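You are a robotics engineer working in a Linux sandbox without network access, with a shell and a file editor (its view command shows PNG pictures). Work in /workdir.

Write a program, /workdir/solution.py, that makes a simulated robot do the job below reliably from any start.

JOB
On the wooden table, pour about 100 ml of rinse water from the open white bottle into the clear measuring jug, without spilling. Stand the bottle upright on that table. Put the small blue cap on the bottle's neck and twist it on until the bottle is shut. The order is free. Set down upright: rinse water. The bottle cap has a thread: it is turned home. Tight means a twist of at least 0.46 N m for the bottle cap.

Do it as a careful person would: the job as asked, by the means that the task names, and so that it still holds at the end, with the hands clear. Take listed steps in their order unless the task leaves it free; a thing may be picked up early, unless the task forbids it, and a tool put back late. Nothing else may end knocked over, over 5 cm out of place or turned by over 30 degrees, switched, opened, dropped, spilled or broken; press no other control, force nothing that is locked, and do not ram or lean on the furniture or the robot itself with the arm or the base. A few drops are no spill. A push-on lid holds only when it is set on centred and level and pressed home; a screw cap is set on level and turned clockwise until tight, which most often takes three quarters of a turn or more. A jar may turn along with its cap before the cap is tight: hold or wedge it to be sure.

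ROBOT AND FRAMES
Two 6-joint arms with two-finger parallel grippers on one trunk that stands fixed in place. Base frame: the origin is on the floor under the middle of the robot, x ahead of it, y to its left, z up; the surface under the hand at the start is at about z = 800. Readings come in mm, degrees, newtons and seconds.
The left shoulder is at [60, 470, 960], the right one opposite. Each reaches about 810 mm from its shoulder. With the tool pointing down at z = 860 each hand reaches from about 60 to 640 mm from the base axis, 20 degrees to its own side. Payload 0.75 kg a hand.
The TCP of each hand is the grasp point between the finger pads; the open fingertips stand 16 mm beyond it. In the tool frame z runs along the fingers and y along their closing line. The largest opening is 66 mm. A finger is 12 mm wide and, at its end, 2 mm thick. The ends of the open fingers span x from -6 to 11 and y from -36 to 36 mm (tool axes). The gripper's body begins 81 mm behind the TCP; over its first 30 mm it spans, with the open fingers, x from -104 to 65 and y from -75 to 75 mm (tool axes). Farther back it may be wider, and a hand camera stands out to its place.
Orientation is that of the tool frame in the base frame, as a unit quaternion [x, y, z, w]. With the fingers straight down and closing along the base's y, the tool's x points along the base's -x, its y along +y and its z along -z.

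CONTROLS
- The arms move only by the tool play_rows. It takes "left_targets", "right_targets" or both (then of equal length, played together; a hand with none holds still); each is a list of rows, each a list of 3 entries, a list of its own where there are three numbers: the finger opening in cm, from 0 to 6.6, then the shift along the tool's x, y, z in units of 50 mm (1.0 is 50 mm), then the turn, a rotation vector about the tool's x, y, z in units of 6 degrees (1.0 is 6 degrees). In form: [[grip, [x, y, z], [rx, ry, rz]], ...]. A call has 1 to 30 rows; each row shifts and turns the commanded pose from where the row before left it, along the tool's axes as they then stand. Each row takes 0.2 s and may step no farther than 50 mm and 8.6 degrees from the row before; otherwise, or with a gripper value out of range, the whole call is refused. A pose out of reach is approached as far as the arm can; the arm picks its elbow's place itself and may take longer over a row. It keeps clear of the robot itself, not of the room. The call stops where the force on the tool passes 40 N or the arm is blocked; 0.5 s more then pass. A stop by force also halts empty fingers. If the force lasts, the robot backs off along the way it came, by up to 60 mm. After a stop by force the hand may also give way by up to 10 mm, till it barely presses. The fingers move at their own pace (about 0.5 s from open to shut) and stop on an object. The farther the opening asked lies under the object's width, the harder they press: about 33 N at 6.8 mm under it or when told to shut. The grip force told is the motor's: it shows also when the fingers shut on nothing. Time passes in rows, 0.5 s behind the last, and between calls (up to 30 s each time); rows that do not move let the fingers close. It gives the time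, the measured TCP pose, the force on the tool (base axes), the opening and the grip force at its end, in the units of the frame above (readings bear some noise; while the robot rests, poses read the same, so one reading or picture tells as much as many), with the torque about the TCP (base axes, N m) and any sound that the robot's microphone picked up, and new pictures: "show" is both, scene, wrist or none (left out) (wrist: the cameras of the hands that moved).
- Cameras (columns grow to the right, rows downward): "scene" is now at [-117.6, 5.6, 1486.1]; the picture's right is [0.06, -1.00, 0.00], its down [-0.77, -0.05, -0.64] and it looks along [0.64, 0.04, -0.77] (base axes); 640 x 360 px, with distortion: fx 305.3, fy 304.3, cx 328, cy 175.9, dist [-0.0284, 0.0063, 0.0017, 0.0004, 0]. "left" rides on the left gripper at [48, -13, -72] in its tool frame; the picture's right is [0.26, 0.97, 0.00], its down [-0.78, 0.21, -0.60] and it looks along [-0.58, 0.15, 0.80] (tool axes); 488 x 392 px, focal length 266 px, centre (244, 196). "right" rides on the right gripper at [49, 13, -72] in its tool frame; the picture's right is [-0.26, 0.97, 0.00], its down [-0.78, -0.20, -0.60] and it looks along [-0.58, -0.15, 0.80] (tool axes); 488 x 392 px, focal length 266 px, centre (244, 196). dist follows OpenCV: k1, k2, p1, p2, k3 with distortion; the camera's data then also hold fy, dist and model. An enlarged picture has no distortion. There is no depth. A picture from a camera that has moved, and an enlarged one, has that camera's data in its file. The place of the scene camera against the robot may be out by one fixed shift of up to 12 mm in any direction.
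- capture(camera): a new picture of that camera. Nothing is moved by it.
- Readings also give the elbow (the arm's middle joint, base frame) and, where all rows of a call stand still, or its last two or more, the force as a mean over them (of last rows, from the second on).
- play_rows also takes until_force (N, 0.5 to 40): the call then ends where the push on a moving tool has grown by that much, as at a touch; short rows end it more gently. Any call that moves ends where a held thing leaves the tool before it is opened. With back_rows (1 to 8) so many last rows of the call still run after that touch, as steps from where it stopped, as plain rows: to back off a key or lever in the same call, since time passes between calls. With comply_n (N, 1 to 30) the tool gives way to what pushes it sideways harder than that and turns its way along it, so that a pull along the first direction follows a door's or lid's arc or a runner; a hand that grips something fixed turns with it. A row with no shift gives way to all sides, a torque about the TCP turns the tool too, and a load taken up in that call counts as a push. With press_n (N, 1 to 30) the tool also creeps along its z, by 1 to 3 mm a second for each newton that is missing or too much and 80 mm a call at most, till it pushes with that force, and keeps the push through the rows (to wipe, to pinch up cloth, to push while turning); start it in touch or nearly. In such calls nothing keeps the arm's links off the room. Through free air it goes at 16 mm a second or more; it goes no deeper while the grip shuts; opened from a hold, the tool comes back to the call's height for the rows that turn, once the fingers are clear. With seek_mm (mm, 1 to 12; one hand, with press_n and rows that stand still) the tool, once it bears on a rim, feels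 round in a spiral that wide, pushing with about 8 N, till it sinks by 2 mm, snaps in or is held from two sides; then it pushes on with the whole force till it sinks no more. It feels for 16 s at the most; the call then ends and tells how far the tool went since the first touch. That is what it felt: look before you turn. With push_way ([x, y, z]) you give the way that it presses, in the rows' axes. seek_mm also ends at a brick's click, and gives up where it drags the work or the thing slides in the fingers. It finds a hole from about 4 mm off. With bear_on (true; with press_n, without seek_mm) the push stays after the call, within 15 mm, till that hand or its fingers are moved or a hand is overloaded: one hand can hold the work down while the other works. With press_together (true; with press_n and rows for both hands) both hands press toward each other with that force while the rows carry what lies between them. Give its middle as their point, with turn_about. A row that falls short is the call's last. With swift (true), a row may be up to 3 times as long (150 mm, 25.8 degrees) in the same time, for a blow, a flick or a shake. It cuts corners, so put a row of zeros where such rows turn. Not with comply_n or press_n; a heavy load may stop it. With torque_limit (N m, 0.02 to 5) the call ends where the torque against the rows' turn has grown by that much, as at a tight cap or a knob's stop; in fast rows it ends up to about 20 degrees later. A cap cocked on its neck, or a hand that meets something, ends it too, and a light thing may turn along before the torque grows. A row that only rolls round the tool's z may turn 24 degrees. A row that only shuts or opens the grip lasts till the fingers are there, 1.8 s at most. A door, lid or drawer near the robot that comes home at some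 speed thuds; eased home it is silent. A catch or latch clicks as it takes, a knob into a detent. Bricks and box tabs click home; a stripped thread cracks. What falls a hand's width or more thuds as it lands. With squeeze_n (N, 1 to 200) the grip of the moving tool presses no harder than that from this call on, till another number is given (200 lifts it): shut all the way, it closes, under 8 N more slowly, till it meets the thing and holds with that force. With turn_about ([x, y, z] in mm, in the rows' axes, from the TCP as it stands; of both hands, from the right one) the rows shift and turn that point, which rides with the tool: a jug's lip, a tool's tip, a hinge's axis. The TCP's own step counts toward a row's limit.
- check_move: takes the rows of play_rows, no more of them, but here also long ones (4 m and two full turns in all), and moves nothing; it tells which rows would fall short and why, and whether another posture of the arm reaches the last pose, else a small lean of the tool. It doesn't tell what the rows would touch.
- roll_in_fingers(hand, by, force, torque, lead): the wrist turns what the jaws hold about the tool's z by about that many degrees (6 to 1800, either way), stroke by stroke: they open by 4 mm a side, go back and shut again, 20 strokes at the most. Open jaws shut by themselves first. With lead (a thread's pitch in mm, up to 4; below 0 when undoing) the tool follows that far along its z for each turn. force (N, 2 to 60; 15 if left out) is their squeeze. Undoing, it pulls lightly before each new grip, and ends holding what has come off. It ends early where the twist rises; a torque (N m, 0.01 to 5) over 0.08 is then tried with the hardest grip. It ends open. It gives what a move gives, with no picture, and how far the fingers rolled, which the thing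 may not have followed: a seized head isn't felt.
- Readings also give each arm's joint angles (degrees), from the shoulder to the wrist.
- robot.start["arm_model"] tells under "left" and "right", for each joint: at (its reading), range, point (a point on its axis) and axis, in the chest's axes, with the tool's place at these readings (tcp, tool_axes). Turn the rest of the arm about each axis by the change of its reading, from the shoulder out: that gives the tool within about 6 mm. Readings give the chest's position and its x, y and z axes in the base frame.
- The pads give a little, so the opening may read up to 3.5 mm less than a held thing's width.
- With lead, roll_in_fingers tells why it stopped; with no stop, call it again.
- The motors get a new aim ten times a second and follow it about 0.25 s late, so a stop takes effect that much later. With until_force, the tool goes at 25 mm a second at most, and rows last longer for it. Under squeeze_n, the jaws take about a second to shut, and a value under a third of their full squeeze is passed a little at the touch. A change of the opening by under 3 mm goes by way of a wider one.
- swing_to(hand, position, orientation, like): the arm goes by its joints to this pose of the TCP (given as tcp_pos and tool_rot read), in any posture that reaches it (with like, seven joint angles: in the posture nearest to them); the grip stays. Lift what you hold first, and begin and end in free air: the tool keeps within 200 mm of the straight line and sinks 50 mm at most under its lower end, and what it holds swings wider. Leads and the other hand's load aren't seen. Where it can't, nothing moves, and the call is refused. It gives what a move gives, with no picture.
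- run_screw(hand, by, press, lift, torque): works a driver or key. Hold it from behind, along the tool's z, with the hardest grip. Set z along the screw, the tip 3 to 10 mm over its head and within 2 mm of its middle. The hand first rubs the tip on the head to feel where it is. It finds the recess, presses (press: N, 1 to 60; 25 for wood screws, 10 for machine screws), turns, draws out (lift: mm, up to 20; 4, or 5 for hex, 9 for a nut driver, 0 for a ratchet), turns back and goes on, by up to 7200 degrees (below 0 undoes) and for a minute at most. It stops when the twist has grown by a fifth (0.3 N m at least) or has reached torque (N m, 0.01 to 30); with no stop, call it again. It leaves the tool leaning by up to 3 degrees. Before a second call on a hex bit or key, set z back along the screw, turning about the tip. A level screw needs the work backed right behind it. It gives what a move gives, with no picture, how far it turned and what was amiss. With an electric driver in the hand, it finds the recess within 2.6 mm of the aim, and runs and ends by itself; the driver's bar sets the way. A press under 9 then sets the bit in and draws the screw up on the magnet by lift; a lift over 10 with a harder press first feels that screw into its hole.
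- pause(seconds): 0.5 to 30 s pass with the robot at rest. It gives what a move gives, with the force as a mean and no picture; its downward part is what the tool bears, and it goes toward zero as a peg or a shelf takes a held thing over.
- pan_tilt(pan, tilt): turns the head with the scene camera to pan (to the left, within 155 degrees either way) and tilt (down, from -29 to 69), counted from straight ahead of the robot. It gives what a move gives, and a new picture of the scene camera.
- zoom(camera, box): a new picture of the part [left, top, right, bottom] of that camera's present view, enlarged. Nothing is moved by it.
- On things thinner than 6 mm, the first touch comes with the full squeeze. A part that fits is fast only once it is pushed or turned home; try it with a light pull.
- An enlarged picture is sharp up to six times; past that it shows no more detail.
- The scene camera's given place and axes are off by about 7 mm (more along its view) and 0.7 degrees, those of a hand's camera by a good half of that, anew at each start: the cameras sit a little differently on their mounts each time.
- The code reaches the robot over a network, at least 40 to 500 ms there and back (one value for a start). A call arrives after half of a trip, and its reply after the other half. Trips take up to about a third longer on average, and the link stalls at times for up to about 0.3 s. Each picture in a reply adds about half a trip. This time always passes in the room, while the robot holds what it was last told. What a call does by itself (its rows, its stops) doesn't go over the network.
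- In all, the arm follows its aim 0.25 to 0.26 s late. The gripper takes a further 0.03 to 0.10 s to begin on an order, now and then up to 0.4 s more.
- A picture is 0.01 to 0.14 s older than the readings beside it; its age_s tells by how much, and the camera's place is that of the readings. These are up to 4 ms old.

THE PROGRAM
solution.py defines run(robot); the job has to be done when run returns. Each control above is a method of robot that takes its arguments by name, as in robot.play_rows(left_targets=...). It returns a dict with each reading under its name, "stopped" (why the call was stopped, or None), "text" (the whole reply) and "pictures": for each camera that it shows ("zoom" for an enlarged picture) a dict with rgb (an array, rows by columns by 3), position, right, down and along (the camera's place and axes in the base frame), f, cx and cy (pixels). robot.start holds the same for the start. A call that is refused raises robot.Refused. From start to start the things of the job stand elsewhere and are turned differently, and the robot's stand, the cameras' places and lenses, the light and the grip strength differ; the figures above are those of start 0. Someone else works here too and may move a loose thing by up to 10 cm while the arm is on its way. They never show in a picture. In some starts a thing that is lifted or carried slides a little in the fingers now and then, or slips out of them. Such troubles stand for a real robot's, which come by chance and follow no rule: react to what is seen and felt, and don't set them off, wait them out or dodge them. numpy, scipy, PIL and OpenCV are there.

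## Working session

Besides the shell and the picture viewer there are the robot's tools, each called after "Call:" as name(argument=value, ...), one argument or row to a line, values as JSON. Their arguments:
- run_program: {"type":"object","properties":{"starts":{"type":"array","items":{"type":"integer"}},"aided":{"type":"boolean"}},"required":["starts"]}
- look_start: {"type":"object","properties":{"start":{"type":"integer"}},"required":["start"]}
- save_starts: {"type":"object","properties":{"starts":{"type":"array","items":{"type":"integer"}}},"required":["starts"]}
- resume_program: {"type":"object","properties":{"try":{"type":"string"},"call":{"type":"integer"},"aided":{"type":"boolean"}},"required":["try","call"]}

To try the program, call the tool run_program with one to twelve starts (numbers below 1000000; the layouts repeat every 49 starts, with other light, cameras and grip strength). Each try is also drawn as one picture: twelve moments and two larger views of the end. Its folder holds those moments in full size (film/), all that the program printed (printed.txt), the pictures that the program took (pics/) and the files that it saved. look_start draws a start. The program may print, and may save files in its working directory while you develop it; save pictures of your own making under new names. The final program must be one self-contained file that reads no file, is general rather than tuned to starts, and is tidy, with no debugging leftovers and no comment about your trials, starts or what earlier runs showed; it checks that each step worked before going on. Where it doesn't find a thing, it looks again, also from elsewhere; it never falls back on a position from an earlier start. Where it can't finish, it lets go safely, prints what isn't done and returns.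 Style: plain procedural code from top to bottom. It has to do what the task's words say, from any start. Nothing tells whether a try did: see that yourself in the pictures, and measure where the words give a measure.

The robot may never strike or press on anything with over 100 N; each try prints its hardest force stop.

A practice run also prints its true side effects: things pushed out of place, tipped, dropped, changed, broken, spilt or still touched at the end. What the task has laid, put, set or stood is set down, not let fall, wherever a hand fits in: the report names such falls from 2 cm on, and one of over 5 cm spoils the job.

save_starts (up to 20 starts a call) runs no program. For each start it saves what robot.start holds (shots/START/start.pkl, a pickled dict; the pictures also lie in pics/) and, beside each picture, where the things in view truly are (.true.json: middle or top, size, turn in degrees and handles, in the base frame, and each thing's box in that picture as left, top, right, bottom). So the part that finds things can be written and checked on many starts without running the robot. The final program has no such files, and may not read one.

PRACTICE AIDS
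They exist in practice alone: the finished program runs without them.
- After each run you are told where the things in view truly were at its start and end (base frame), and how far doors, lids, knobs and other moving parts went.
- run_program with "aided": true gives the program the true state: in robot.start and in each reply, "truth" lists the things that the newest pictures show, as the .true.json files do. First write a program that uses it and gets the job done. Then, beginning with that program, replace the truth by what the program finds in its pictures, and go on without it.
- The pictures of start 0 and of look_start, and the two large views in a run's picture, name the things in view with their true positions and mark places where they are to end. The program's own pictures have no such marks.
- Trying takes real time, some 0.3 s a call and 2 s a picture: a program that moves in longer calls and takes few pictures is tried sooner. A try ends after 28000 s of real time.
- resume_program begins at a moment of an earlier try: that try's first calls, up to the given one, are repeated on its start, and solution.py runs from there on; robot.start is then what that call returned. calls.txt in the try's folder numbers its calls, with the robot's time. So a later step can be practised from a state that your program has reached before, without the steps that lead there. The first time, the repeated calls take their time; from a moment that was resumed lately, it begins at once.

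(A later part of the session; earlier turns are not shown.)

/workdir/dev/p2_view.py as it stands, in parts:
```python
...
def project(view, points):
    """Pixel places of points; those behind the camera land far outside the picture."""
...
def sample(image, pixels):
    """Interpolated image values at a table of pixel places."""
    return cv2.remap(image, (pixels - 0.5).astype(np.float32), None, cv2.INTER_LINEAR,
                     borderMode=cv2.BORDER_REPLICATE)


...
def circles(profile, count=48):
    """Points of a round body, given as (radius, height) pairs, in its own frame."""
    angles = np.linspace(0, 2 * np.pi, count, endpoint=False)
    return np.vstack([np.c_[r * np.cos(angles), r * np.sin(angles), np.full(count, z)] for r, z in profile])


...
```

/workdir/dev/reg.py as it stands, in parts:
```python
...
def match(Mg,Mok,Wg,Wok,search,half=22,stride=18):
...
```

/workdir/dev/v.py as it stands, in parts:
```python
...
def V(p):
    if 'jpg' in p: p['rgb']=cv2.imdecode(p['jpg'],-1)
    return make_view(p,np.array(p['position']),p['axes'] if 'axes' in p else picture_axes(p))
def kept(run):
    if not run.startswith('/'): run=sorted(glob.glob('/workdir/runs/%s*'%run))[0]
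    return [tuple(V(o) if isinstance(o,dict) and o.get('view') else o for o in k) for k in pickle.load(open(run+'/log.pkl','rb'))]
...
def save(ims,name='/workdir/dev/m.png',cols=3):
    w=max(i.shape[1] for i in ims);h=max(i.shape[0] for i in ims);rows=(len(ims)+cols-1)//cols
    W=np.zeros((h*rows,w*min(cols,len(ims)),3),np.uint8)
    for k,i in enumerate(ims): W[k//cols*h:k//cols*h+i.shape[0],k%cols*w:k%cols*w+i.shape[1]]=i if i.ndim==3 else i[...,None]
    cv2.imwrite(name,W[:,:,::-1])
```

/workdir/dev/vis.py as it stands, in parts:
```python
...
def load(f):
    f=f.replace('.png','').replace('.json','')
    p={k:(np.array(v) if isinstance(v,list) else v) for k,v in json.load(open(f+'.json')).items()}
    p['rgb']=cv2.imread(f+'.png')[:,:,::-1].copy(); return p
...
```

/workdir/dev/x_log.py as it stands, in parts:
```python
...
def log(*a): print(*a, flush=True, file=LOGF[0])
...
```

```bash
cd /workdir/dev; cat p8_*.py; cat mock.py
```

```text
# ---------------------------------------------------------------- handling the bottle

def rise_clear(job, hand):
    """Open the hand, and lift it above everything on the table."""
    job.arms[hand].mouth = job.arms[hand].cap = None
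    set_grip(job, hand, WIDE_OPEN)
    tcp, axes = tool_pose(job, hand)
    if axes[2, 2] < -0.8:
        clear = tcp + Z * 40
        high = np.r_[tcp[:2], max(TABLE + OVER_NECK, clear[2])] - toward(heading(tcp - SHOULDER[hand])) * 80
    else:
        clear = np.r_[tcp[:2], max(TABLE + OVER_MOUTH, tcp[2])]
        high = np.r_[tcp[:2], TABLE + HIGH] - toward(heading(axes[:, 2])) * 40
    glide(job, hand, [(clear, axes)], mm=12, free=False)
    glide(job, hand, [(high, axes)])


def reach_round_bottle(job, hand, yaw, height):
    """Come down on the bottle, watching it, until the fingers are round it at a height. False if things have moved."""
    arm, axes = job.arms[hand], from_side(yaw)
    travel(job, hand, posture(hand, *side_approach(job.places["bottle"], yaw)[0]))
    if has_moved(job, "jug") or has_moved(job, "cap"):
        return False
    mouth = sight(job, hand, "bottle", np.r_[job.places["bottle"][:2], arm.table + BOTTLE_HEIGHT], 0.5)
    if mouth is None:
        return False
    for level, within in ((OVER_MOUTH, 3.0), (NECK_GRIP, 1.5)):
        goal = mouth + Z * (level - BOTTLE_HEIGHT)
        glide(job, hand, [(goal, axes)], mm=15)
        settle(job, hand, goal, axes, within)
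        mouth = sight(job, hand, "bottle", mouth, 2.0)
        if mouth is None:
            rise_clear(job, hand)
            return False
    job.places["bottle"], arm.table = np.r_[mouth[:2], TABLE], mouth[2] - BOTTLE_HEIGHT
    for level in (NECK_GRIP + height) / 2, height:
        settle(job, hand, mouth + Z * (level - BOTTLE_HEIGHT), axes, 1.2, tries=5)
    return True


def slide_in_fingers(job, hand):
    """Note where the bottle now sits in the hand. Returns how far it has slid down."""
    arm = job.arms[hand]
    tcp, axes = tool_pose(job, hand)
    guess = arm.mouth * X
    view = look_at(job, hand, tcp + axes @ (guess - X * 18), 42)
    view = placed(view, HELD_AXES.T @ (arm.eye - guess), HELD_AXES.T @ arm.eye_axes)
    pose, share = best_fit(view, held_ring_edges, [[0, 0, -slide, 0, 0] for slide in (0, 14)], [0.5, 1.5, 10, 0.5, 0.5],
                           (12, 4, 1.5, 0.7))
    keep('held', hand, view, pose, share)
    if share > 0.4:
        arm.mouth = guess + HELD_AXES @ pose[:3]
    else:
        wait(job, 0.5)
        if opening(job, hand) < 29:
            # The fingers are on the very rim.
            arm.mouth = -3 * X
    log('  in hand', hand, round(share, 2), pose.round(1), 'slide', round(HELD_MOUTH[0] - arm.mouth[0], 1), 'opening', opening(job, hand), job.now['clock'])
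    return HELD_MOUTH[0] - arm.mouth[0]


def held_at(job, hand, yaw, lift):
    """The tool pose that holds the bottle upright, so far above its place on the table."""
    arm = job.arms[hand]
    return carry_pose(np.r_[job.places["bottle"][:2], arm.table], yaw, lift, arm.mouth)


def set_down(job, hand):
    """Lower the bottle, upright, until the table bears it, and let go."""
    yaw = heading(tool_pose(job, hand)[1][:, 2])
    if tool_pose(job, hand)[0][2] > held_at(job, hand, yaw, 12)[0][2]:
        glide(job, hand, [held_at(job, hand, yaw, 9)], mm=8)
        settle(job, hand, *held_at(job, hand, yaw, 8), 3.0, tries=3)
    for depth in (6, 11, 16, 21):
        stopped = glide(job, hand, [held_at(job, hand, yaw, -depth)], mm=4, free=False)
        above = tool_pose(job, hand)[0][2] - held_at(job, hand, yaw, 0)[0][2]
        log('  down', depth, round(above, 1))
        if stopped or above + depth > 8 and above < 4:
            break
    rise_clear(job, hand)


def carry_on(job, plan):
    """Carry the held bottle low over the table, in stages. False if it has slid and was set down again.

    Where the arm is too far stretched to lift the bottle, it trails lightly on the table.
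    """
    hand, start = plan.hand, job.places["bottle"]
    stages = int(distance(start, plan.end.place) / 100) + 1
    for stage in range(stages + 1):
        job.places["bottle"] = start + (plan.end.place - start) * stage / stages
        tcp, axes = held_at(job, hand, plan.grip.yaw + (plan.end.yaw - plan.grip.yaw) * stage / stages, CARRY_LIFT)
        lifted = strength(hand, tcp, axes) > CAN_LIFT
        for attempt in range(3):
            glide(job, hand, [(tcp, axes)], mm=15 if stage and not attempt else 8, degrees=5, free=lifted)
            log('  carried', stage, lifted, (tool_pose(job, hand)[0] - tcp).round(1))
            if slide_in_fingers(job, hand) > 8:
                job.places["bottle"] = np.r_[tool_pose(job, hand)[0][:2], TABLE]
                set_down(job, hand)
                return False
            if not lifted or tool_pose(job, hand)[0][2] > tcp[2] - 6:
                break
    return True


def carry(job, plan):
    """Pick the bottle up by its neck and carry it as planned. False if it is not held at the end."""
    hand = plan.hand
    if not reach_round_bottle(job, hand, plan.grip.yaw, NECK_GRIP):
        return False
    set_grip(job, hand, 0)
    log('gripped', hand, opening(job, hand), job.now[hand + '_grasp_force'], job.now['clock'])
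    if 28.5 < opening(job, hand) < 32.5:
        job.arms[hand].mouth = HELD_MOUTH
        if abs(slide_in_fingers(job, hand)) <= 3 and not has_moved(job, "jug"):
            return carry_on(job, plan)
    rise_clear(job, hand)
    return False


def improve_place(job, merit):
    """Move the bottle if its place has little merit (0 to 1) and there is a better one. Returns whether it tried."""
    start = job.places["bottle"]
    present = merit(start)
    if present > 0.3:
        return False
    grips = {hand: side_grips(job, hand, start) for hand in HANDS}
    plan = plan_move(job, grips, merit)
    if max(plan.ease, present) <= 0:
        plan = plan_move(job, grips, lambda place: (distance(start, MIDWAY) - distance(place, MIDWAY) - 30) / 150)
    log('move', present, plan)
    if max(plan.ease, present) <= 0:
        raise GiveUp("no hand can bring the bottle to where it is needed")
    if plan.ease > present and carry(job, plan):
        set_down(job, plan.hand)
    return plan.ease > present


# ---------------------------------------------------------------- pouring

WANTED_ML = 100.0
# The bottle sags differently in each grip, so a new grip starts at a tilt at which no grip gives too much.
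FIRST_TILT, SAFE_TILT = 81.5, 82.6
SHOT_SECONDS, MOST_SHOTS = 3.0, 24
# The bottle gives so much for each further degree of tilt, and so much more whenever it is tilted again.
ML_PER_DEGREE, ML_PER_SHOT = 14.5, 7.0


def measure_shot(job, camera):
    """Note what the jug holds after the last shot, once the water is still. False if the camera does not show it."""
    readings = []
    for count in range(6):
        wait(job, 1.5)
        jug = job.places["jug"]
        view = look_at(job, camera, jug + Z * 10, 65)
        share, _, ml = fit_water(view, jug)
        log('  level', camera, _.round(1), round(ml, 1), round(share, 2), job.now['clock'])
        keep('level', camera, view, jug, _, share, ml)
        if share > 0.5:
            readings.append(max(ml, 0))
        elif fit_jug_foot(view, jug)[0] > 0.7:
            readings.append(0)
        if len(readings) > 1 and abs(readings[-1] - readings[-2]) < 3 or count == 2 and not readings:
            break
    if readings:
        job.shots[-1].ml = np.mean(readings[-2:])
    log('SHOT', job.shots)
    return bool(readings)


def enough_poured(job):
    return bool(job.shots) and (job.shots[-1].ml or 0) > 0.94 * WANTED_ML


def next_tilt(shots):
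    """The tilt for the next shot, from what the last ones left in the jug."""
    if not shots:
        return FIRST_TILT
    last = shots[-1]
    if last.cut_short:
        return last.tilt
    was_dry = len(shots) > 1 and last.ml < shots[-2].ml + 3
    more = (WANTED_ML - last.ml - ML_PER_SHOT) / ML_PER_DEGREE
    return min(last.tilt + np.clip(more, 0.7 if was_dry else 0.1, 3.8), STEEPEST[2])


def tilt_of(job, hand):
    return np.degrees(np.arccos(tool_pose(job, hand)[1][2, 0]))


def pour_shot(job, hand, sense, tilt):
    """Roll the bottle to a tilt for a moment, or only until the fingers feel it slide."""
    width = opening(job, hand)
    roll(job, hand, sense * (tilt_of(job, hand) - tilt), 2.0)
    end = job.now["clock"] + SHOT_SECONDS
    while job.now["clock"] < end and opening(job, hand) > width - 0.6:
        log('    at', round(tilt_of(job, hand), 2), opening(job, hand), job.now['clock'])
        if tilt_of(job, hand) < tilt - 0.25:
            roll(job, hand, sense * (tilt_of(job, hand) - tilt) * 0.6)
        else:
            wait(job, 0.5)
    log('  tilted', round(tilt, 2), round(tilt_of(job, hand), 2), (tool_pose(job, hand)[0] - job.places['jug']).round(1), width, opening(job, hand), job.now['clock'])
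    job.shots.append(SimpleNamespace(tilt=tilt_of(job, hand), cut_short=job.now["clock"] < end, ml=None))
    roll(job, hand, sense * (tilt_of(job, hand) - WAITING[2]), 4.0)


def swing_bottle(job, hand, poses):
    """Move the held bottle through poses. The strain of a stretched arm may read as a push: it then goes on slowly."""
    for pose in poses:
        if all(glide(job, hand, [pose], mm=mm, degrees=4) for mm in (11, 6, 3, 3, 3, 3)):
            raise GiveUp(f"the {hand} arm was blocked")
        log('  swung', (tool_pose(job, hand)[0] - pose[0]).round(1), job.now[hand + '_contact_force'])


def draw_back(job, hand, plan, halfway):
    """Bring the tilted bottle back from the jug to its place, upright.

    The shoulder of a stretched arm cannot lift it. There the wrist alone swivels it closer first.
    """
    tcp, axes = tool_pose(job, hand)
    wrist, upright = tcp - axes[:, 2] * WRIST_TO_TCP, held_at(job, hand, plan.yaw, CARRY_LIFT)
    turns = [turn(Z * -plan.sense * 33 * t) @ axes @ turn(Z * plan.sense * 27 * t) for t in eased(9)]
    swivel = [(wrist + turned[:, 2] * WRIST_TO_TCP, turned) for turned in turns]
    log('  draw back', round(strength(hand, tcp, axes), 2), ease(job, hand, swivel[4:] + [upright], posts_but(job.places, "bottle"), job.arms[hand].mouth, other_balls(job, hand)))
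    if strength(hand, tcp, axes) < 0.9 and ease(job, hand, swivel[4:] + [upright], posts_but(job.places, "bottle"),
                                                job.arms[hand].mouth, other_balls(job, hand)) > 0:
        follow(job, hand, [joints(job, hand)] + [posture(hand, *pose) for pose in swivel])
    else:
        swing_bottle(job, hand, [halfway])
    swing_bottle(job, hand, [upright])


def pour_shots(job, hand, plan, attempt):
    """Pour shot by shot until the jug holds enough, or until the grip or the jug has shifted."""
    jug, arm = job.places["jug"], job.arms[hand]

    def ready(most_slide, jug_must_show):
        return (slide_in_fingers(job, hand) < most_slide + attempt / 4 and (locate(job, "jug") or not jug_must_show)
                and distance(job.places["jug"], jug) < MOVED)

    travel(job, other(hand), plan.watching)
    if not ready(3.0, False):
        return
    halfway, waiting = pour_poses(np.r_[jug[:2], arm.table], plan, [HALFWAY, WAITING], arm.mouth)
    swing_bottle(job, hand, [halfway, waiting])
    settle(job, hand, *waiting, 7.0, tries=3)
    steepest = SAFE_TILT
    while not enough_poured(job) and len(job.shots) < MOST_SHOTS and ready(4.2, attempt % 2 == 0):
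        pour_shot(job, hand, plan.sense, min(next_tilt(job.shots), steepest))
        steepest = STEEPEST[2]
        if not measure_shot(job, plan.watcher):
            break
    draw_back(job, hand, plan, halfway)


def pour_water(job):
    """Pour the water and stand the bottle down again, if possible where it can be capped."""
    for attempt in range(20):
        find(job, "bottle", "jug")
        if job.shots and job.shots[-1].ml is None and not (
                measure_shot(job, "scene") or look_around(job, job.places["jug"], partial(measure_shot, job))):
            raise GiveUp("the water in the jug could not be measured")
        if enough_poured(job):
            return
        ways = {hand: pours(job, hand) for hand in HANDS}
        best = easiest(ways["left"] + ways["right"])
        if best.ease <= 0 or len(job.shots) >= MOST_SHOTS:
            break

        def plan_from(place):
            return easiest(best_carry(job, hand, side_grips(job, hand, place), ways[hand])
                           for hand in HANDS if ways[hand])

        if not improve_place(job, lambda place: plan_from(place).ease / best.ease):
            plan = plan_from(job.places["bottle"])
            log('pour plan', plan, job.now['clock'])
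            if carry(job, plan):
                pour_shots(job, plan.hand, plan.end, attempt)
                park(job, [other(plan.hand)])
                if enough_poured(job):
                    return stand_for_capping(job, plan.hand, plan.end)
                stand_clear_of_jug(job, plan.hand, plan.end)
    raise GiveUp("the water could not be poured into the jug")


def stand_clear_of_jug(job, hand, held):
    """Set the held bottle down where it is, or farther from the jug if that has been moved close to it."""
    jug, start = job.places["jug"], SimpleNamespace(place=held.place, yaw=held.yaw)
    end = SimpleNamespace(place=held.place + unit(held.place - jug) * max(UPRIGHT[0] - distance(held.place, jug), 0),
                          yaw=held.yaw)
    if distance(start.place, end.place) < MOVED or not on_table(job, end.place, 45):
        slide_in_fingers(job, hand)
        set_down(job, hand)
    elif carry_on(job, SimpleNamespace(hand=hand, grip=start, end=end)):
        set_down(job, hand)


def stand_for_capping(job, hand, held):
    """Set the held bottle down, at a place that suits the capping if the hand can reach one."""
    grip = SimpleNamespace(ease=1.0, place=held.place, yaw=held.yaw)
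    plan = plan_move(job, {hand: [grip]}, lambda place: plan_capping(job, place).ease)
    log('stand', plan)
    if carry_on(job, plan if plan.ease > 0 else SimpleNamespace(hand=hand, grip=grip, end=grip)):
        set_down(job, hand)
"""Kinematic dry run: exact arms, perception by truth, random disturbances."""
from v import *
import t9, v, io, contextlib
G=v.__dict__
class World:
    def __init__(s,n,trouble):
        s.rng=np.random.default_rng(n); j=t9.mkjob(n); s.table=j.table; s.trouble=trouble
        s.pose={k:[p.copy()+(Z*188 if k=='bottle' else 0),np.eye(3)] for k,p in j.places.items()}
        s.start=pickle.load(open(f'/workdir/shots/{n}/start.pkl','rb'))
        s.q={h:read_joints(s.start,h) for h in HANDS}; s.aim={h:read_pose(s.start,h) for h in HANDS}
        s.open={h:66. for h in HANDS}; s.held={h:None for h in HANDS}; s.t=0; s.ml=0; s.turned=0; s.calls=0; s.notes=[]; s.moved=False; s.mingap=(99,''); s.Refused=OverflowError
    def reply(s):
        r=dict(clock=s.t,stopped=None,text='')
        for h in HANDS:
            p,R=forward(h,s.q[h]); r[h+'_tcp_pos']=p; r[h+'_tool_rot']=Rotation.from_matrix(R).as_quat(); r[h+'_joint angles']=np.insert(s.q[h],2,0); r[h+'_opening']=s.open[h]; r[h+'_grasp_force']=0
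            r[h+'_ft_torque']=-R[:,2]*max(0,s.turned-240)*0.031; r[h+'_contact_force']=np.zeros(3)
        s.calls+=1
        return r
    def play_rows(s,left_targets=None,right_targets=None,**k):
        for h,rows in (('left',left_targets),('right',right_targets)):
            if rows is None: continue
            assert 1<=len(rows)<=30
            for g,d,w in rows:
                d=np.array(d)*50; w=np.array(w)*6; assert np.linalg.norm(d)<=50 and np.linalg.norm(w)<=8.6 and 0<=g<=6.6
                p,R=s.aim[h]; s.aim[h]=p+R@d,R@turn(w); p,R=s.aim[h]; p=p.copy(); s.t+=.2
                q=posture(h,p,R)
                if q is None: s.notes.append('unreachable '+h); continue
                p,R=forward(h,np.clip(s.q[h],q-STICKING*1.1,q+STICKING*1.1))
                if s.held[h]:
                    name,lp,lR=s.held[h]; z=(p+R@lp)[2]
                    floor=988 if name=='bottle' else (978 if distance(p+R@lp,s.pose['bottle'][0])<4 else 800)
                    if z<floor: p[2]+=floor-z
                q=posture(h,p,R)
                if q is None: s.notes.append('unreachable '+h); continue
                if np.any(q<JOINT_RANGE[:,0]) or np.any(q>JOINT_RANGE[:,1]): s.notes.append('limit %s %s'%(h,q.round()))
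                if np.abs(q-s.q[h]).max()>40: s.notes.append('jump %s %s'%(h,(q-s.q[h]).round()))
                s.q[h]=q
                if g*10<s.open[h]-1 and not s.held[h]:
                    s.open[h]=g*10
                    for name,(op,oR) in s.pose.items():
                        l=R.T@(op-p)
                        if name=='bottle' and distance(op,p)<5 and 0<op[2]-p[2]<50: s.open[h]=30.3 if op[2]-p[2]<25 else 56; s.held[h]=[name,l,R.T@oR]
                        if name=='cap' and distance(op,p)<12 and 5<p[2]-op[2]<28: s.open[h]=36.2; s.held[h]=[name,l,R.T@oR]
                elif g*10>s.open[h]:
                    s.open[h]=g*10; s.held[h]=None
                if s.held[h] and s.open[h]<50:
                    name,lp,lR=s.held[h]
                    high=(p+R@lp)[2]>(1000 if name=='bottle' else 820) and not(name=='cap' and distance(p,s.pose['bottle'][0])<30 and p[2]<1010)
                    if high and s.trouble==2 and s.rng.random()<.01: s.held[h][1]=lp=lp-lR[:,2]*s.rng.uniform(5,10); s.notes.append('slide '+name)
                    s.pose[name]=[p+R@lp,R@lR]
                    if high and s.trouble==3 and not s.moved and s.rng.random()<.03 and (R@lR)[2,2]>.99:
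                        s.moved=True; s.held[h]=None; s.open[h]=0; s.pose[name][0][2]=988 if name=='bottle' else 800; s.notes.append('drop '+name)
                    if name=='cap' and abs(s.pose[name][0][2]-978)<1: s.turned+=w[2]
                    if name=='bottle': 
                        tilt=np.degrees(np.arccos(min(1,s.pose[name][1][2,2]))); s.ml=max(s.ml,(tilt-78.3)*19)
                if s.trouble==1 and not s.moved:
                    name=['bottle','jug','cap'][s.seed%3]
                    if np.linalg.norm(p-s.pose[name][0])<(170 if name!='jug' else 300) and not any(x and x[0]==name for x in s.held.values()):
                        for _ in range(100):
                            new=s.pose[name][0]+toward(s.rng.uniform(0,360))*s.rng.uniform(40,100)
                            if cv2.pointPolygonTest(s.table[:,:2].astype(np.float32),tuple(new[:2]),True)>50 and all(distance(new,o[0])>(140 if 'jug' in (k,name) else 70) for k,o in s.pose.items() if k!=name): break
                        s.pose[name][0]=new; s.moved=True; s.notes.append('moved %s %s'%(name,new.round()))
                balls=arm_balls(h,q,s.open[h])
                s.mingap=min(s.mingap,(gap_between(balls,arm_balls(other(h),s.q[other(h)],s.open[other(h)])),'arms'),(gap_to_posts(balls,posts_but({'jug':s.pose['jug'][0]},'')),'jug'))
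                if distance(p,s.pose['bottle'][0])>30 and not (s.held[h] and s.held[h][0]=='bottle'): s.mingap=min(s.mingap,(gap_to_posts(balls,posts_but({'bottle':s.pose['bottle'][0]},'')),'bottle'))
        s.t+=.7
        return s.reply()
    def pause(s,seconds): s.t+=seconds; return s.reply()
def patch(w):
    def calibrate(job):
        p=w.start['pictures']['scene']; job.scene_pose=np.array(p['position']),picture_axes(p); job.table=w.table
    def confirm(job,camera,thing,place):
        ok=distance(place,w.pose[thing][0])<14
        if ok: job.places[thing]=np.r_[w.pose[thing][0][:2],800.]
        return ok
    def search(job,camera,thing,view): return confirm(job,camera,thing,w.pose[thing][0])
    def sight(job,hand,thing,guess,d): return w.pose[thing][0].copy() if np.linalg.norm(guess-w.pose[thing][0])<15 else None
    def slide_in_fingers(job,hand):
        arm=job.arms[hand]; arm.mouth=w.held[hand][1] if w.held[hand] else -3*X
        return HELD_MOUTH[0]-arm.mouth[0]
    def cap_in_fingers(job,hand):
        if not w.held[hand]: return None,None
        job.arms[hand].cap=w.held[hand][1]; return np.r_[w.pose['cap'][0],0,0],None
    def cap_over_neck(job,hand,mouth): return None if cap_in_fingers(job,hand)[0] is None else w.pose['bottle'][0].copy()
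    def measure_shot(job,camera): job.shots[-1].ml=w.ml; return True
    def cap_is_on(job): return True
    def table_tiles(job): return [None]
    def look(job,name): return None
    def checkpoint(job,name): pass
    G.update({k:f for k,f in locals().items() if k!='w'})
trouble=int(sys.argv[1])
for n in map(int,sys.argv[2:]):
    try: w=World(n,trouble)
    except KeyError: continue
    w.seed=n; patch(w); t0=time.process_time(); out=io.StringIO()
    try:
        with contextlib.redirect_stdout(out): G['main'](w)
    except Exception: print(out.getvalue()[-1500:]); traceback.print_exc()
    open(f'/tmp/mock{n}.txt','w').write(out.getvalue()); L=out.getvalue().split('\n')
    print(n,L[-2][:60],'| t',round(w.t),'calls',w.calls,'cpu',round(time.process_time()-t0),'gap',round(w.mingap[0]),w.mingap[1],'grips',sum(l.startswith('gripped') for l in L),sum(l.startswith('cap gripped') for l in L),w.notes[:5],flush=True)
```

```bash
cd /workdir/dev; cat > t70.py <<'E'
from v import *
K=kept('062_start91')
S=[(i,k) for i,k in enumerate(K) if k[0]=='sight' and k[1]=='cap']
print([(i,round(k[-1],2)) for i,k in S])
ims=[cv2.resize(k[3].rgb,(320,256)) for i,k in S[:24]]
save(ims,cols=6)
print(S[0][1][3].rgb.shape)
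E
python3 t70.py; grep -n -e DROPPED -e 'cap gripped' -e 'cap in hand' -e 'seated?' -e 'cap plan' ../runs/062_start91/log.txt | cut -c1-170 | head -60
```

```text
[(137, 0.97), (138, 0.92), (154, 0.94), (155, 0.96), (169, 0.93), (170, 0.91), (200, 0.96), (201, 0.91), (234, 0.99), (235, 0.98), (265, 0.98), (266, 0.97), (296, 0.94), (297, 0.9), (329, 0.93), (330, 0.94), (362, 0.97), (363, 0.9)]
(392, 488, 3)
224:DROPPED 457.7
262:DROPPED 510.7
374:cap plan namespace(ease=1, hold=namespace(ease=0.9102766681137752, place=array([373.16401632, 116.52758801, 800.        ]), yaw=31.90095396069735), grip=namespace(eas
402:cap gripped 36.2 803.3
403:  cap in hand 0.87 [-0.3 -0.7 22.1] lean [ 0.7 -0.1] pivot [ 0.2 -0.5] 36.1 805.4
405:DROPPED 809.2
414:cap plan namespace(ease=1, hold=namespace(ease=0.9114905628001282, place=array([373.55522523, 116.14624076, 800.        ]), yaw=91.85572779601479), grip=namespace(eas
437:cap gripped 0.0 924.8
445:cap plan namespace(ease=1, hold=namespace(ease=0.8877471560253756, place=array([375.32878602, 118.54580415, 800.        ]), yaw=91.81865725043237), grip=namespace(eas
467:cap gripped 35.9 1007.5
468:  cap in hand 0.83 [-0.4 -0.7 19.6] lean [0.5 1. ] pivot [-0.  -0.9] 35.9 1009.5
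470:  cap in hand 0.74 [-0.2 -0.6 19.1] lean [0.8 0.7] pivot [-0.6 -0.7] 35.9 1018.4
472:  cap in hand 0.88 [-0.1 -0.6 19. ] lean [7.6 3.5] pivot [-0.5 -0.5] 35.9 1023.0
475:  cap in hand 0.73 [-0.5 -0.6 19.4] lean [8.5 4. ] pivot [-0.4 -1.3] 35.9 1029.3
478:  cap in hand 0.75 [-0.6 -0.6 19.4] lean [8.5 4.1] pivot [-0.5 -1.4] 35.9 1029.3
480:  cap in hand 0.73 [-0.8 -0.6 19.3] lean [0.9 0.4] pivot [-0.8 -2.7] 35.9 1037.2
481:seated? (array([-0.8,  0.9,  1.8]), array([0.9, 0.4])) 1037.2
486:  cap in hand 0.84 [-0.5 -0.6 19. ] lean [9.1 4.5] pivot [-0.7 -2.2] 35.9 1046.2
489:  cap in hand 0.76 [-0.9 -0.6 19.3] lean [9.6 4.1] pivot [-0.6 -2.8] 36.1 1057.7
492:  cap in hand 0.74 [-0.9 -0.6 19.3] lean [9.5 4.3] pivot [-0.7 -2.8] 36.1 1065.5
494:  cap in hand 0.74 [-0.9 -0.5 19.3] lean [1.  0.7] pivot [-0.9 -2.8] 36.1 1072.0
495:seated? (array([-0.1,  0.4,  1.5]), array([1. , 0.7])) 1072.0
500:  cap in hand 0.77 [-0.9 -0.5 19.3] lean [10.1  4.8] pivot [-0.9 -3. ] 36.1 1080.2
503:  cap in hand 0.78 [-0.9 -0.6 19.3] lean [9.8 4.6] pivot [-0.6 -3. ] 36.1 1088.1
506:  cap in hand 0.78 [-0.9 -0.6 19.3] lean [10.1  4.6] pivot [-0.6 -3. ] 36.1 1096.0
508:  cap in hand 0.67 [-0.5 -0.5 18.9] lean [0.5 1.1] pivot [-1.2 -2.2] 36.1 1102.5
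509:seated? (array([ 0.1, -1.1,  1.7]), array([0.5, 1.1])) 1102.5
514:  cap in hand 0.78 [-1.  -0.6 19.4] lean [10.2  4.5] pivot [-0.7 -3. ] 36.1 1110.7
517:  cap in hand 0.76 [-0.9 -0.6 19.3] lean [9.8 4.5] pivot [-0.6 -3. ] 36.1 1114.5
520:  cap in hand 0.76 [-0.9 -0.6 19.3] lean [9.8 4.5] pivot [-0.6 -2.9] 36.1 1114.5
522:  cap in hand 0.71 [-0.9 -0.6 19.4] lean [1.2 0.6] pivot [-0.7 -2.8] 36.1 1122.2
523:seated? (array([-0.1,  0.6,  2.3]), array([1.2, 0.6])) 1122.2
534:cap plan namespace(ease=1, hold=namespace(ease=0.8622624695266723, place=array([376.59279079, 121.41262978, 800.        ]), yaw=31.83913309414222), grip=namespace(eas
556:cap gripped 35.6 1230.7
557:  cap in hand 0.82 [ 0.2 -0.8 19.6] lean [0.9 0.8] pivot [ 0.3 -0.7] 35.6 1232.7
559:  cap in hand 0.79 [ 0.5 -0.6 19.1] lean [0.5 0.1] pivot [-0.4 -0.4] 35.6 1241.2
561:  cap in hand 0.86 [ 0.5 -0.7 19. ] lean [7.4 3.3] pivot [-0.3 -0.3] 35.6 1245.7
564:  cap in hand 0.79 [ 0.2 -0.6 19.3] lean [8.3 3.8] pivot [-0.3 -0.9] 35.6 1249.6
567:  cap in hand 0.76 [ 0.1 -0.6 19.4] lean [8.3 3.8] pivot [-0.3 -1. ] 35.6 1249.6
569:  cap in hand 0.71 [-0.2 -0.5 19.2] lean [0.9 0.9] pivot [-0.9 -2.5] 35.6 1257.4
570:seated? (array([-0.2, -0.4,  1.5]), array([0.9, 0.9])) 1257.4
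575:  cap in hand 0.78 [-0.2 -0.5 19.2] lean [9.6 4.4] pivot [-0.8 -2.7] 36.0 1266.1
578:  cap in hand 0.75 [-0.6 -0.5 19.9] lean [8.8 4.3] pivot [-0.7 -1.5] 36.0 1270.0
581:  cap in hand 0.74 [-0.6 -0.5 20. ] lean [8.5 4. ] pivot [-0.6 -1.5] 36.0 1277.7
583:  cap in hand 0.7 [-0.8 -0.5 19.8] lean [1.  0.6] pivot [-0.8 -3. ] 36.0 1284.2
584:seated? (array([-0.1, -0.6,  1.4]), array([1. , 0.6])) 1284.2
589:  cap in hand 0.79 [-0.9 -0.5 19.8] lean [10.   4.8] pivot [-0.7 -3.2] 36.0 1292.6
592:  cap in hand 0.79 [-0.9 -0.5 19.8] lean [10.4  5.3] pivot [-0.7 -3.1] 36.0 1298.8
595:  cap in hand 0.79 [-0.9 -0.5 19.8] lean [10.9  5.4] pivot [-0.6 -3.2] 36.0 1304.0
597:  cap in hand 0.73 [-0.9 -0.5 19.8] lean [1.1 0.9] pivot [-0.8 -3. ] 36.0 1310.5
598:seated? (array([-0.2,  0.2,  1.6]), array([1.1, 0.9])) 1310.5
603:  cap in hand 0.77 [-0.7 -0.5 19.7] lean [9.6 4.7] pivot [-0.7 -2.8] 36.0 1319.7
606:  cap in hand 0.76 [-0.8 -0.5 19.7] lean [10.2  4.9] pivot [-0.7 -3. ] 36.0 1324.8
609:  cap in hand 0.75 [-0.8 -0.5 19.8] lean [10.   4.8] pivot [-0.7 -3.1] 36.0 1327.6
611:  cap in hand 0.71 [-0.8 -0.5 19.9] lean [1.6 1.2] pivot [-0.8 -3. ] 36.0 1334.3
612:seated? (array([-0.2, -0.6,  1.7]), array([1.6, 1.2])) 1334.3
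623:cap plan namespace(ease=1, hold=namespace(ease=0.8374655477723916, place=array([378.20946438, 123.94401362, 800.        ]), yaw=31.81952319740649), grip=namespace(eas
648:cap gripped 36.0 1449.9
649:  cap in hand 0.83 [-0.1 -0.7 17.8] lean [0.7 1.1] pivot [ 0.  -0.8] 36.0 1452.1
651:  cap in hand 0.83 [ 0.2 -0.6 17.2] lean [0.6 0.5] pivot [-0.3 -0.6] 36.0 1460.8
```

View /workdir/dev/m.png

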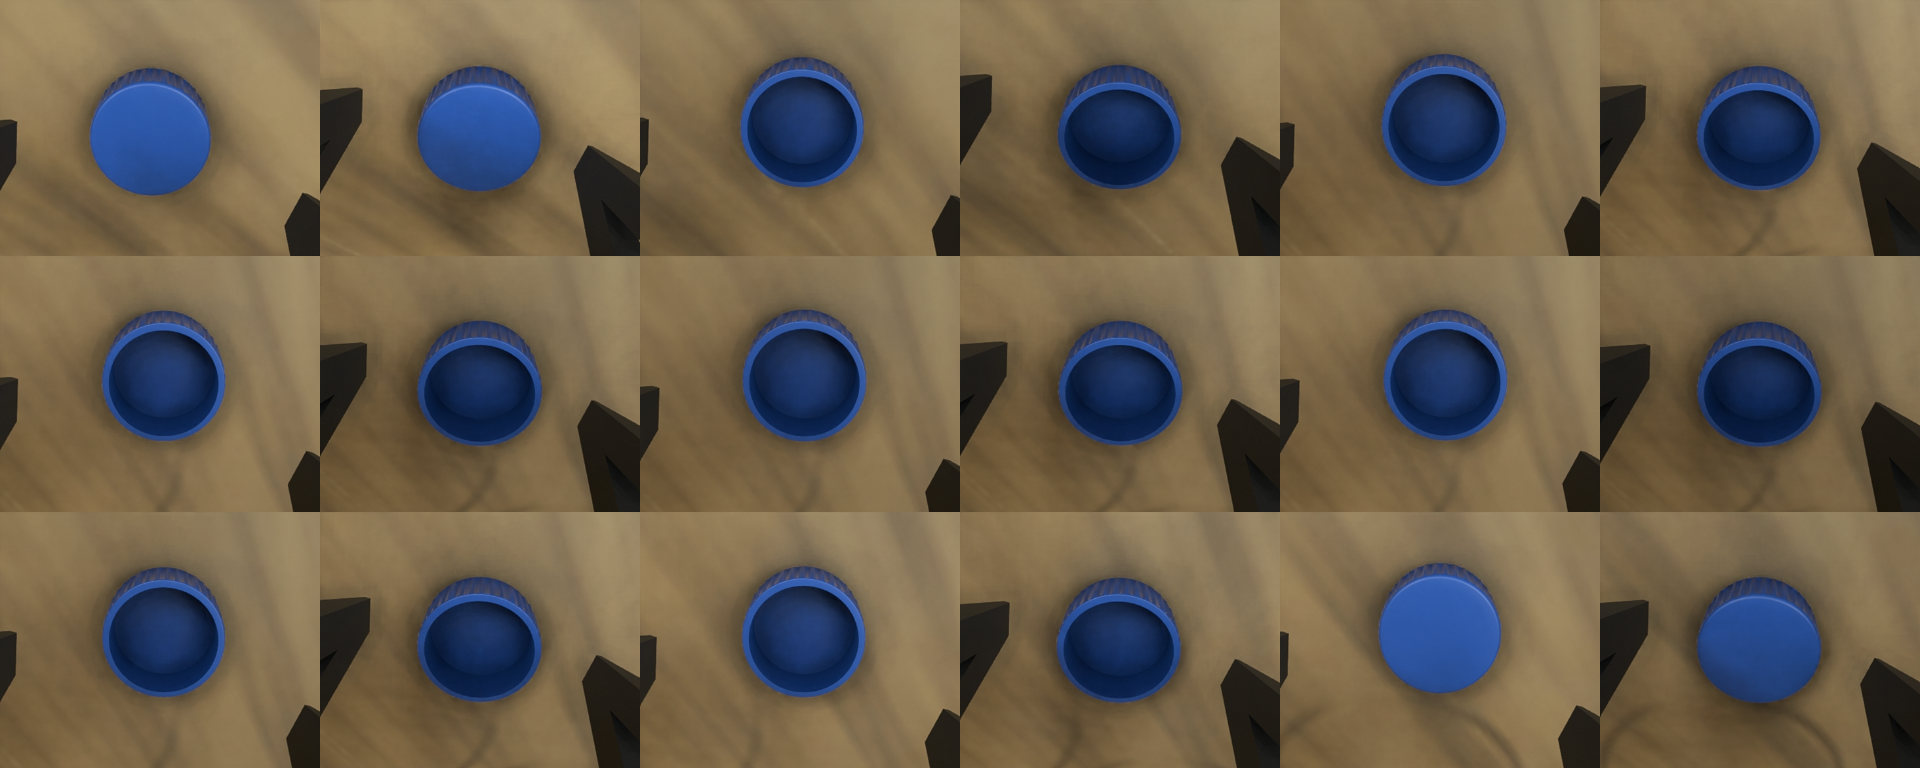

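```bash
cd /workdir/dev; cat > t71.py <<'E'
from v import *
def hollow(view,cap):
    rim,inner=sample(view.soft[...,2],project(view,cap+circles([(17.6,16),(14,16)]).reshape(2,-1,3)))
    return np.median(rim/(inner+1))
res=[]
for run in sorted(glob.glob('/workdir/runs/06[02]_start*')+glob.glob('/workdir/runs/05[69]_start*')):
    try: raw=pickle.load(open(run+'/log.pkl','rb'))
    except Exception as e: print(run,e); continue
    r=[round(float(hollow(V(k[3]),k[5][:3])),2) for k in raw if k[0]=='sight' and k[1]=='cap' and k[-1]>0.5]
    print(os.path.basename(run),r)
E
python3 t71.py; sed -n 374,445p ../runs/062_start91/log.txt | cut -c1-200
```

```text
056_start49 [0.98, 0.98, 0.98, 0.97]
056_start50 [0.99, 0.99]
056_start51 [1.01, 0.94]
056_start52 [1.01, 0.96]
056_start53 [1.0, 0.99]
056_start54 [0.99, 0.96]
056_start55 [1.01, 0.95]
056_start56 [1.0, 0.95]
056_start57 [1.0, 0.95, 1.0, 0.96]
056_start58 [1.02, 0.97]
056_start59 [0.99, 0.97]
056_start60 [1.01, 0.99]
059_start61 [1.0, 0.97]
059_start62 [1.0, 0.94]
059_start63 [1.0, 0.97]
059_start64 [1.0, 0.97]
059_start65 [1.0, 0.96]
059_start66 [1.0, 0.96]
059_start68 [1.0, 0.97]
059_start70 [1.01, 0.96]
059_start71 [1.0, 0.95]
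059_start72 [1.0, 0.97]
059_start73 [0.99, 0.98]
059_start74 [0.99, 0.94]
060_start75 [0.99, 0.99]
060_start76 [1.01, 0.98]
060_start77 [0.99, 0.98]
060_start79 [1.01, 0.94]
060_start80 [1.0, 0.96]
060_start81 [1.01, 0.96]
060_start82 [1.0, 0.95]
060_start83 [1.0, 0.96]
060_start84 [1.01, 0.96]
060_start85 [1.01, 0.95]
060_start86 [1.01, 0.96]
060_start87 [1.01, 0.96]
062_start88 [1.01, 0.96]
062_start89 [1.01, 0.96]
062_start90 [1.01, 0.94]
062_start91 [0.99, 0.95, 2.08, 1.88, 2.09, 2.0, 2.1, 2.0, 2.07, 1.99, 2.09, 1.97, 2.09, 1.98, 2.07, 1.94, 1.0, 0.93]
062_start92 [1.0, 0.93]
062_start93 [1.0, 0.96]
062_start94 [1.01, 0.95]
062_start95 [1.0, 0.95]
062_start96 [1.0, 0.96]
062_start97 [0.97, 0.94, 1.01, 0.93]
062_start98 [1.01, 0.96]
062_start99 [0.98, 0.99]
cap plan namespace(ease=1, hold=namespace(ease=0.9102766681137752, place=array([373.16401632, 116.52758801, 800.        ]), yaw=31.90095396069735), grip=namespace(ease=0.8415938353530823, hand='left',
  travel right [  77.   26.   80. -105.   47.  -69.] [10]
  confirm jug scene 0.8 [ 582.3 -235.2  800. ]
  confirm cap scene 0.14 [533.4 161.9 800. ]
  confirm cap left 0.99 [525.7 174.9 800. ]
  sight bottle right 0.98 [373.4 115.  989.4] [ 0.3 -1.5  0.3]
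  settled right 0 [-1.1  0.6  0.6 -0.1 -0.   0.1] [ 0.03 -0.29 -0.86  1.19 -0.44 -0.87]
  sight bottle right 0.91 [372.8 115.3 989.9] [-0.7  0.3  0.5]
  settled right 1 [-0.2 -0.3  0.7  0.1 -0.1  0.1] [ 0.18 -0.53 -0.3   0.8  -0.34 -0.12]
  sight bottle right 1.0 [373.1 115.3 989.9] [ 0.3 -0.   0. ]
  settled right 4 [-0.1 -0.3  0.5  0.1  0.   0. ] [-0.03 -0.34 -0.91  0.71 -0.57 -0.1 ]
  settled right 3 [ 0.5  0.5  0.9  0.2  0.2 -0.1] [ 0.07 -1.33  0.41  0.89 -0.33  0.03]
holding right 53.9 8.4 0.0
holding right 53.2 6.6 0.3 767.8
  travel left [ 32.  23.  59.  -0.  97. 150.] [10]
  confirm cap scene 0.54 [525.  179.1 800. ]
  confirm cap right 0.0 [525.7 174.9 800. ]
  confirm cap scene 0.52 [525.  179.1 800. ]
  confirm cap scene 0.53 [525.  179.1 800. ]
  confirm cap scene 0.53 [525.  179.1 800. ]
  confirm cap scene 0.52 [525.  179.1 800. ]
  confirm jug scene 0.82 [ 582.2 -235.1  800. ]
  confirm bottle scene 0.59 [373.8 115.7 800. ]
  settled left 1 [-0.   1.   1.8 -0.  -0.3  0.1] [-0.13 -1.51  0.73 -0.71 -0.28  0.16]
  sight cap left 0.97 [527.1 177.8 801.3] [ 1.4  2.9 -0.6]
  settled left 4 [-0.4 -1.1  0.2 -0.2 -0.1 -0.3] [-0.05 -1.12  0.48 -0.69 -0.19  0.18]
  sight cap left 0.92 [527.1 178.  801.8] [-0.   0.2  0.5]
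  settled left 7 [ 0.3  0.8  0.1  0.3 -0.1  0.1] [-0.03 -1.6   0.27 -0.98 -0.28  0.43]
cap gripped 36.2 803.3
  cap in hand 0.87 [-0.3 -0.7 22.1] lean [ 0.7 -0.1] pivot [ 0.2 -0.5] 36.1 805.4
STOPPED left stopped in row 10 (left hand): the held thing left the tool; the commanded pose is now the 809.2 [-12.5, 8.3, -0.2] [ 32.2  32.6  62.9  -0.8  85.2 150.8]
DROPPED 809.2
  travel left [  0. -12.  80.   0. 100.   0.] [10]
STOPPED right stopped in row 2 (right hand): the held thing left the tool; the commanded pose is now the 823.4 [-1.7, -3.0, 0.2] [  73.7   46.2   80.4 -125.2   56.4  -41.4]
  travel right [  0. -12.  80.   0. 100.   0.] [10]
  confirm bottle scene 0.97 [373.6 116.1 800. ]
  confirm jug scene 0.81 [ 582.2 -235.1  800. ]
  confirm cap scene 0.0 [527.1 178.  800. ]
  confirm cap left 0.0 [527.1 178.  800. ]
  confirm cap scene 0.98 [580.9 248.6 800. ]
cap plan namespace(ease=1, hold=namespace(ease=0.9114905628001282, place=array([373.55522523, 116.14624076, 800.        ]), yaw=91.85572779601479), grip=namespace(ease=0.6138923947634751, hand='left',
  travel right [ 47.  26.  80. 105.  47.  69.] [10]
  confirm jug scene 0.84 [ 582.3 -235.1  800. ]
  confirm cap scene 0.99 [581.  248.6 800. ]
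  sight bottle right 0.96 [374.8 114.  989.3] [ 1.2 -2.2 -0.6]
  settled right 2 [ 0.5  0.9 -1.2 -0.1 -0.1 -0.1] [-0.14 -0.66 -0.16 -0.3  -0.23  0.14]
  sight bottle right 0.93 [374.4 114.3 990.2] [-0.3  0.3  0.9]
  settled right 4 [-0.4 -0.9 -0.3  0.1  0.1 -0.1] [ 0.07 -0.76  0.05  0.02 -0.37 -0.18]
  sight bottle right 1.0 [374.5 113.2 990.1] [ 0.1 -1.1 -0.1]
  settled right 4 [-0.  -0.   1.8 -0.  -0.2 -0. ] [-0.2  -0.72 -0.25 -0.75 -0.21  0.2 ]
  settled right 3 [-1.  -0.5 -0.2 -0.2  0.4  0.2] [-0.02 -0.3   0.04 -0.05 -0.27  0.38]
holding right 53.1 6.2 -0.5
holding right 53.1 5.9 -0.1 879.8
  travel left [ 23.  27.  53.  -0. 100. 150.] [10]
  confirm cap scene 0.99 [581.  248.6 800. ]
  confirm jug scene 0.6 [ 587.4 -236.7  800. ]
  confirm jug scene 0.61 [ 587.4 -236.7  800. ]
  confirm bottle scene 0.8 [375.1 118.5 800. ]
  settled left 4 [-1.7  2.7 -5.5  0.4  0.4  0.2] [ 0.11 -3.5   2.   -0.38 -1.45  0.09]
  sight cap left 0.94 [582.2 246.4 802.1] [ 1.2 -2.2  0.3]
  settled left 4 [-4.9  2.1 -5.5  0.4  0.7 -0. ] [ 0.27 -3.5   2.   -0.37 -1.36  0.39]
  sight cap left 0.96 [582.4 246.6 802.2] [0.2 0.2 0.1]
  settled left 7 [-5.4  2.8 -8.6  0.4  0.8 -0. ] [ 0.18 -3.4   2.   -0.3  -1.35  0.15]
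cap gripped 0.0 924.8
  travel left [  0. -12.  80.   0. 100.   0.] [10]
  travel right [  0. -12.  80.   0. 100.   0.] [10]
  confirm bottle scene 0.96 [375.3 118.5 800. ]
  confirm jug scene 0.83 [ 582.2 -235.   800. ]
  confirm cap scene 0.0 [581.  248.6 800. ]
  confirm cap left 0.0 [581.  248.6 800. ]
  confirm cap scene 1.0 [474.9 388.  800. ]
cap plan namespace(ease=1, hold=namespace(ease=0.8877471560253756, place=array([375.32878602, 118.54580415, 800.        ]), yaw=91.81865725043237), grip=namespace(ease=0.9425267016581088, hand='left',
```

```bash
cd /workdir/runs; ls 062_start91 | head; grep -n -i -m5 'stop' 062_start91/calls.txt | cut -c1-400; grep -rh -o 'commanded pose is now[^\n]*' --include=*.txt . | cut -c1-200 | sed 's/[0-9.]\+/N/g' | sort | uniq -c | sort -rn | head -8; grep -rn 'swing_to' ../dev/*.py | head
```

```text
calibrated.pkl
calls.txt
film
film.png
log.pkl
log.txt
pics
poured.pkl
printed.txt
seated.pkl
     44 commanded pose is now the measured o
      5 commanded pose is now the N [-N, -N, N] [  N   N   N -N   N  -N]
      2 commanded pose is now the N [N, N, -N] [ N  N  N N  N  N]
      2 commanded pose is now the N [N, -N, N] [  N   N   N -N   N  -N]
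      1 commanded pose is now the N [N, N, N] [ N  N  N N  N  N]
      1 commanded pose is now the N [N, N, -N] [ N  N   N N  N  N]
      1 commanded pose is now the N [N, -N, N] [ N  N  N N  N  N]
      1 commanded pose is now the N [N, -N, -N] [ N  N N N  N  N]
../dev/e10.py:14:    r=robot.swing_to(hand=h,position=p.tolist(),orientation=Rot.from_matrix(R).as_quat().tolist(),like=q7(c))
../dev/lib0.py:49:    return robot.swing_to(hand=h,position=[float(x) for x in p],orientation=Rot.from_matrix(R).as_quat().tolist(),like=q7(sol[0]))
```

```bash
cd /workdir/runs; python3 - <<'E'
import glob,re,numpy as np
# sag of the arm before and after stops
for f in sorted(glob.glob('0[56]*/log.txt')):
    L=open(f).read().split('\n')
    if not any(l.startswith('STOPPED') for l in L): continue
    out=[]
    sag={'left':[],'right':[]}
    for l in L:
        if l.startswith('STOPPED'):
            for h in sag:
                if sag[h]: out.append('%s:%s'%(h[0],np.median(sag[h],0).round(1)[:5])); sag[h]=[]
            out.append('|STOP %s %s|'%(l.split()[1][0],'left-tool' if 'left the tool' in l else 'force'))
        m=re.match(r'  settled (\w+) \d+ \[.*?\] \[(.*)\]',l)
        if m: sag[m[1]].append([float(x) for x in m[2].split()])
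    for h in sag:
        if sag[h]: out.append('%s:%s'%(h[0],np.median(sag[h],0).round(1)[:5]))
    print(f.split('/')[0],' '.join(out)[:900].replace('  ',' '))
E
```

```text
052_start16 r:[-0.2 -1.1 0.3 -0.1 -0.3] |STOP r left-tool| r:[-0.5 -0.3 -0.2 -0.4 0.4]
052_start8 r:[ 0. -0.9 0.3 -0.2 0. ] |STOP r left-tool| r:[ 0. -0.5 -0.2 0.1 0. ] |STOP r left-tool| r:[-0.1 -0.7 0.2 0. -0.3]
054_start30 l:[-0.2 -0.8 0.2 -0.3 0.1] r:[-0.2 -1.2 0.  0.3 0.4] |STOP r left-tool| r:[-0.1 -0.5 -0.1 0.  0.2]
055_start30 l:[-0. -0.9 -0. -0.1 0.1] r:[ 0.1 -2.1 0.6 1.3 0.3] |STOP r force| |STOP r force| |STOP r force| |STOP r force| r:[-0.2 -0.5 0.4 -0.9 0. ] |STOP r left-tool| l:[ 0.5 -1.2 0.9 -0.8 -0.8] r:[ 0. -0.6 0.2 -0.1 0.4] |STOP l left-tool|
055_start39 r:[ 0.1 -0.9 0.2 -0.  0. ] |STOP r left-tool| l:[ 0.1 -1.2 0.6 0.2 -0.8] r:[ 0.1 -0.6 0.1 0.  0.1]
055_start45 l:[ 0. -1.1 -0.2 -0.2 0.1] r:[ 0.2 -0.4 0.1 0.1 0.5] |STOP r left-tool| r:[-0. -0.7 0.1 -0.3 0.1] |STOP r left-tool| l:[ 0.1 -1.1 -0.4 -0.2 -0.2] r:[ 0.1 -1.3 0.5 -0.  0.2]
057_start55 l:[-0.1 -1.1 0.7 -0.2 -0.1] |STOP l force| |STOP l force| |STOP l force| |STOP l force| l:[ 0. -0.8 0.1 0.2 0.1] r:[ 0.2 -0.9 0.7 0.6 0.1]
058_start78 l:[-0.1 -1.  0.4 -0. -0.2] |STOP l left-tool| l:[-0. -1.5 1.2 -0.2 -0.1] r:[ 0.2 -0.7 -0.2 -0.1 0.4]
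059_start64 l:[-0. -0.4 0.3 -0.2 0.5] |STOP l left-tool| l:[ 0.1 -0.6 0.2 -0. -0.1] |STOP l left-tool| l:[ 0.1 -0.3 -0.2 0.1 -0.2] |STOP l left-tool| l:[ 0.3 0.9 -0.5 -0.4 0.3] r:[ 0.1 -1.3 0.2 0.2 0.1]
059_start66 r:[ 0.1 -0.8 0.6 -0.1 0.2] |STOP r left-tool| l:[-0.1 0.5 -0.5 0.4 -0. ] r:[-0. -1.2 0.6 -0.  0.1] |STOP l left-tool| l:[-0. -0.2 -0.  0. -0. ] r:[-0.2 -1.8 1.1 -0.9 0.7]
059_start72 l:[-0.1 -0.4 -0.3 -0.2 0. ] |STOP l left-tool| l:[ 0. -0.2 -0.2 -0. -0.3] r:[ 0. -1.6 0.9 -0.1 0.3] |STOP r left-tool| l:[-0.2 -0.8 0.3 -0.2 0.2] r:[-0.1 -0.3 -0.2 0.1 -0. ]
060_start76 r:[-0.2 -0.5 0.5 -0.2 0.3] |STOP r left-tool| r:[-0. -0.3 -0.2 0.4 0. ] |STOP r left-tool| r:[-0.1 -0.5 0.1 0.2 0.2] |STOP r left-tool| l:[ 0.2 -1.7 0.9 0.2 -0.3] r:[-0. -0.7 0. -0.  0. ]
060_start77 l:[-0.1 -0.6 0.3 -0.1 -0.1] |STOP l left-tool| l:[-0. -0.6 0.2 0.3 -0. ] r:[ 0. -1.6 0.4 0.1 0.1] |STOP r left-tool| r:[-0. -0.4 0.1 -0. -0.1] |STOP r left-tool| l:[-0.1 -0.5 0.3 0.1 -0. ] r:[ 0. -0.6 0.1 0.2 -0. ]
060_start83 l:[-0. -0.8 0.3 -0.4 0.4] r:[ 0.2 -1.2 -0.2 0.7 0.3] |STOP l force| |STOP l force| l:[-0.1 -0.8 -1.5 -0.3 1.1] |STOP l force| |STOP l force| |STOP l force| |STOP l force| |STOP l force| |STOP l force| |STOP l force| l:[-0.1 -0.8 -1.5 -0.3 1.1]
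062_start91 l:[-0.2 -1.1 -0.3 -0.6 -0.1] r:[-0. -0.6 0.5 -0.4 0.2] |STOP r left-tool| r:[-0. -0.8 -0. -0.1 -0. ] |STOP r left-tool| l:[-0.1 -1.4 0.4 -0.4 -0.3] r:[ 0. -0.5 -0.4 0.3 0.2] |STOP l left-tool| |STOP r left-tool| l:[ 0.6 -2.3 1.5 -0. -0.1] r:[-0.1 -0.4 -0.2 0.2 -0.2] |STOP l left-tool| |STOP r left-tool| l:[-0.3 -0.8 0.3 0.6 -0.3] r:[ 0.1 -0.2 -0.1 0. -0.1] |STOP l left-tool| |STOP r left-tool| l:[ 0. -0.8 0.6 0.4 -0.1] r:[ 0. -0.4 0.1 0.5 -0. ]
062_start95 l:[-0.2 -1.  0.3 -0.8 0.3] |STOP l left-tool| l:[ 0. -0.4 -0.1 0.  0.2] r:[ 0.2 -1.7 0.5 -0.1 0.4]
```

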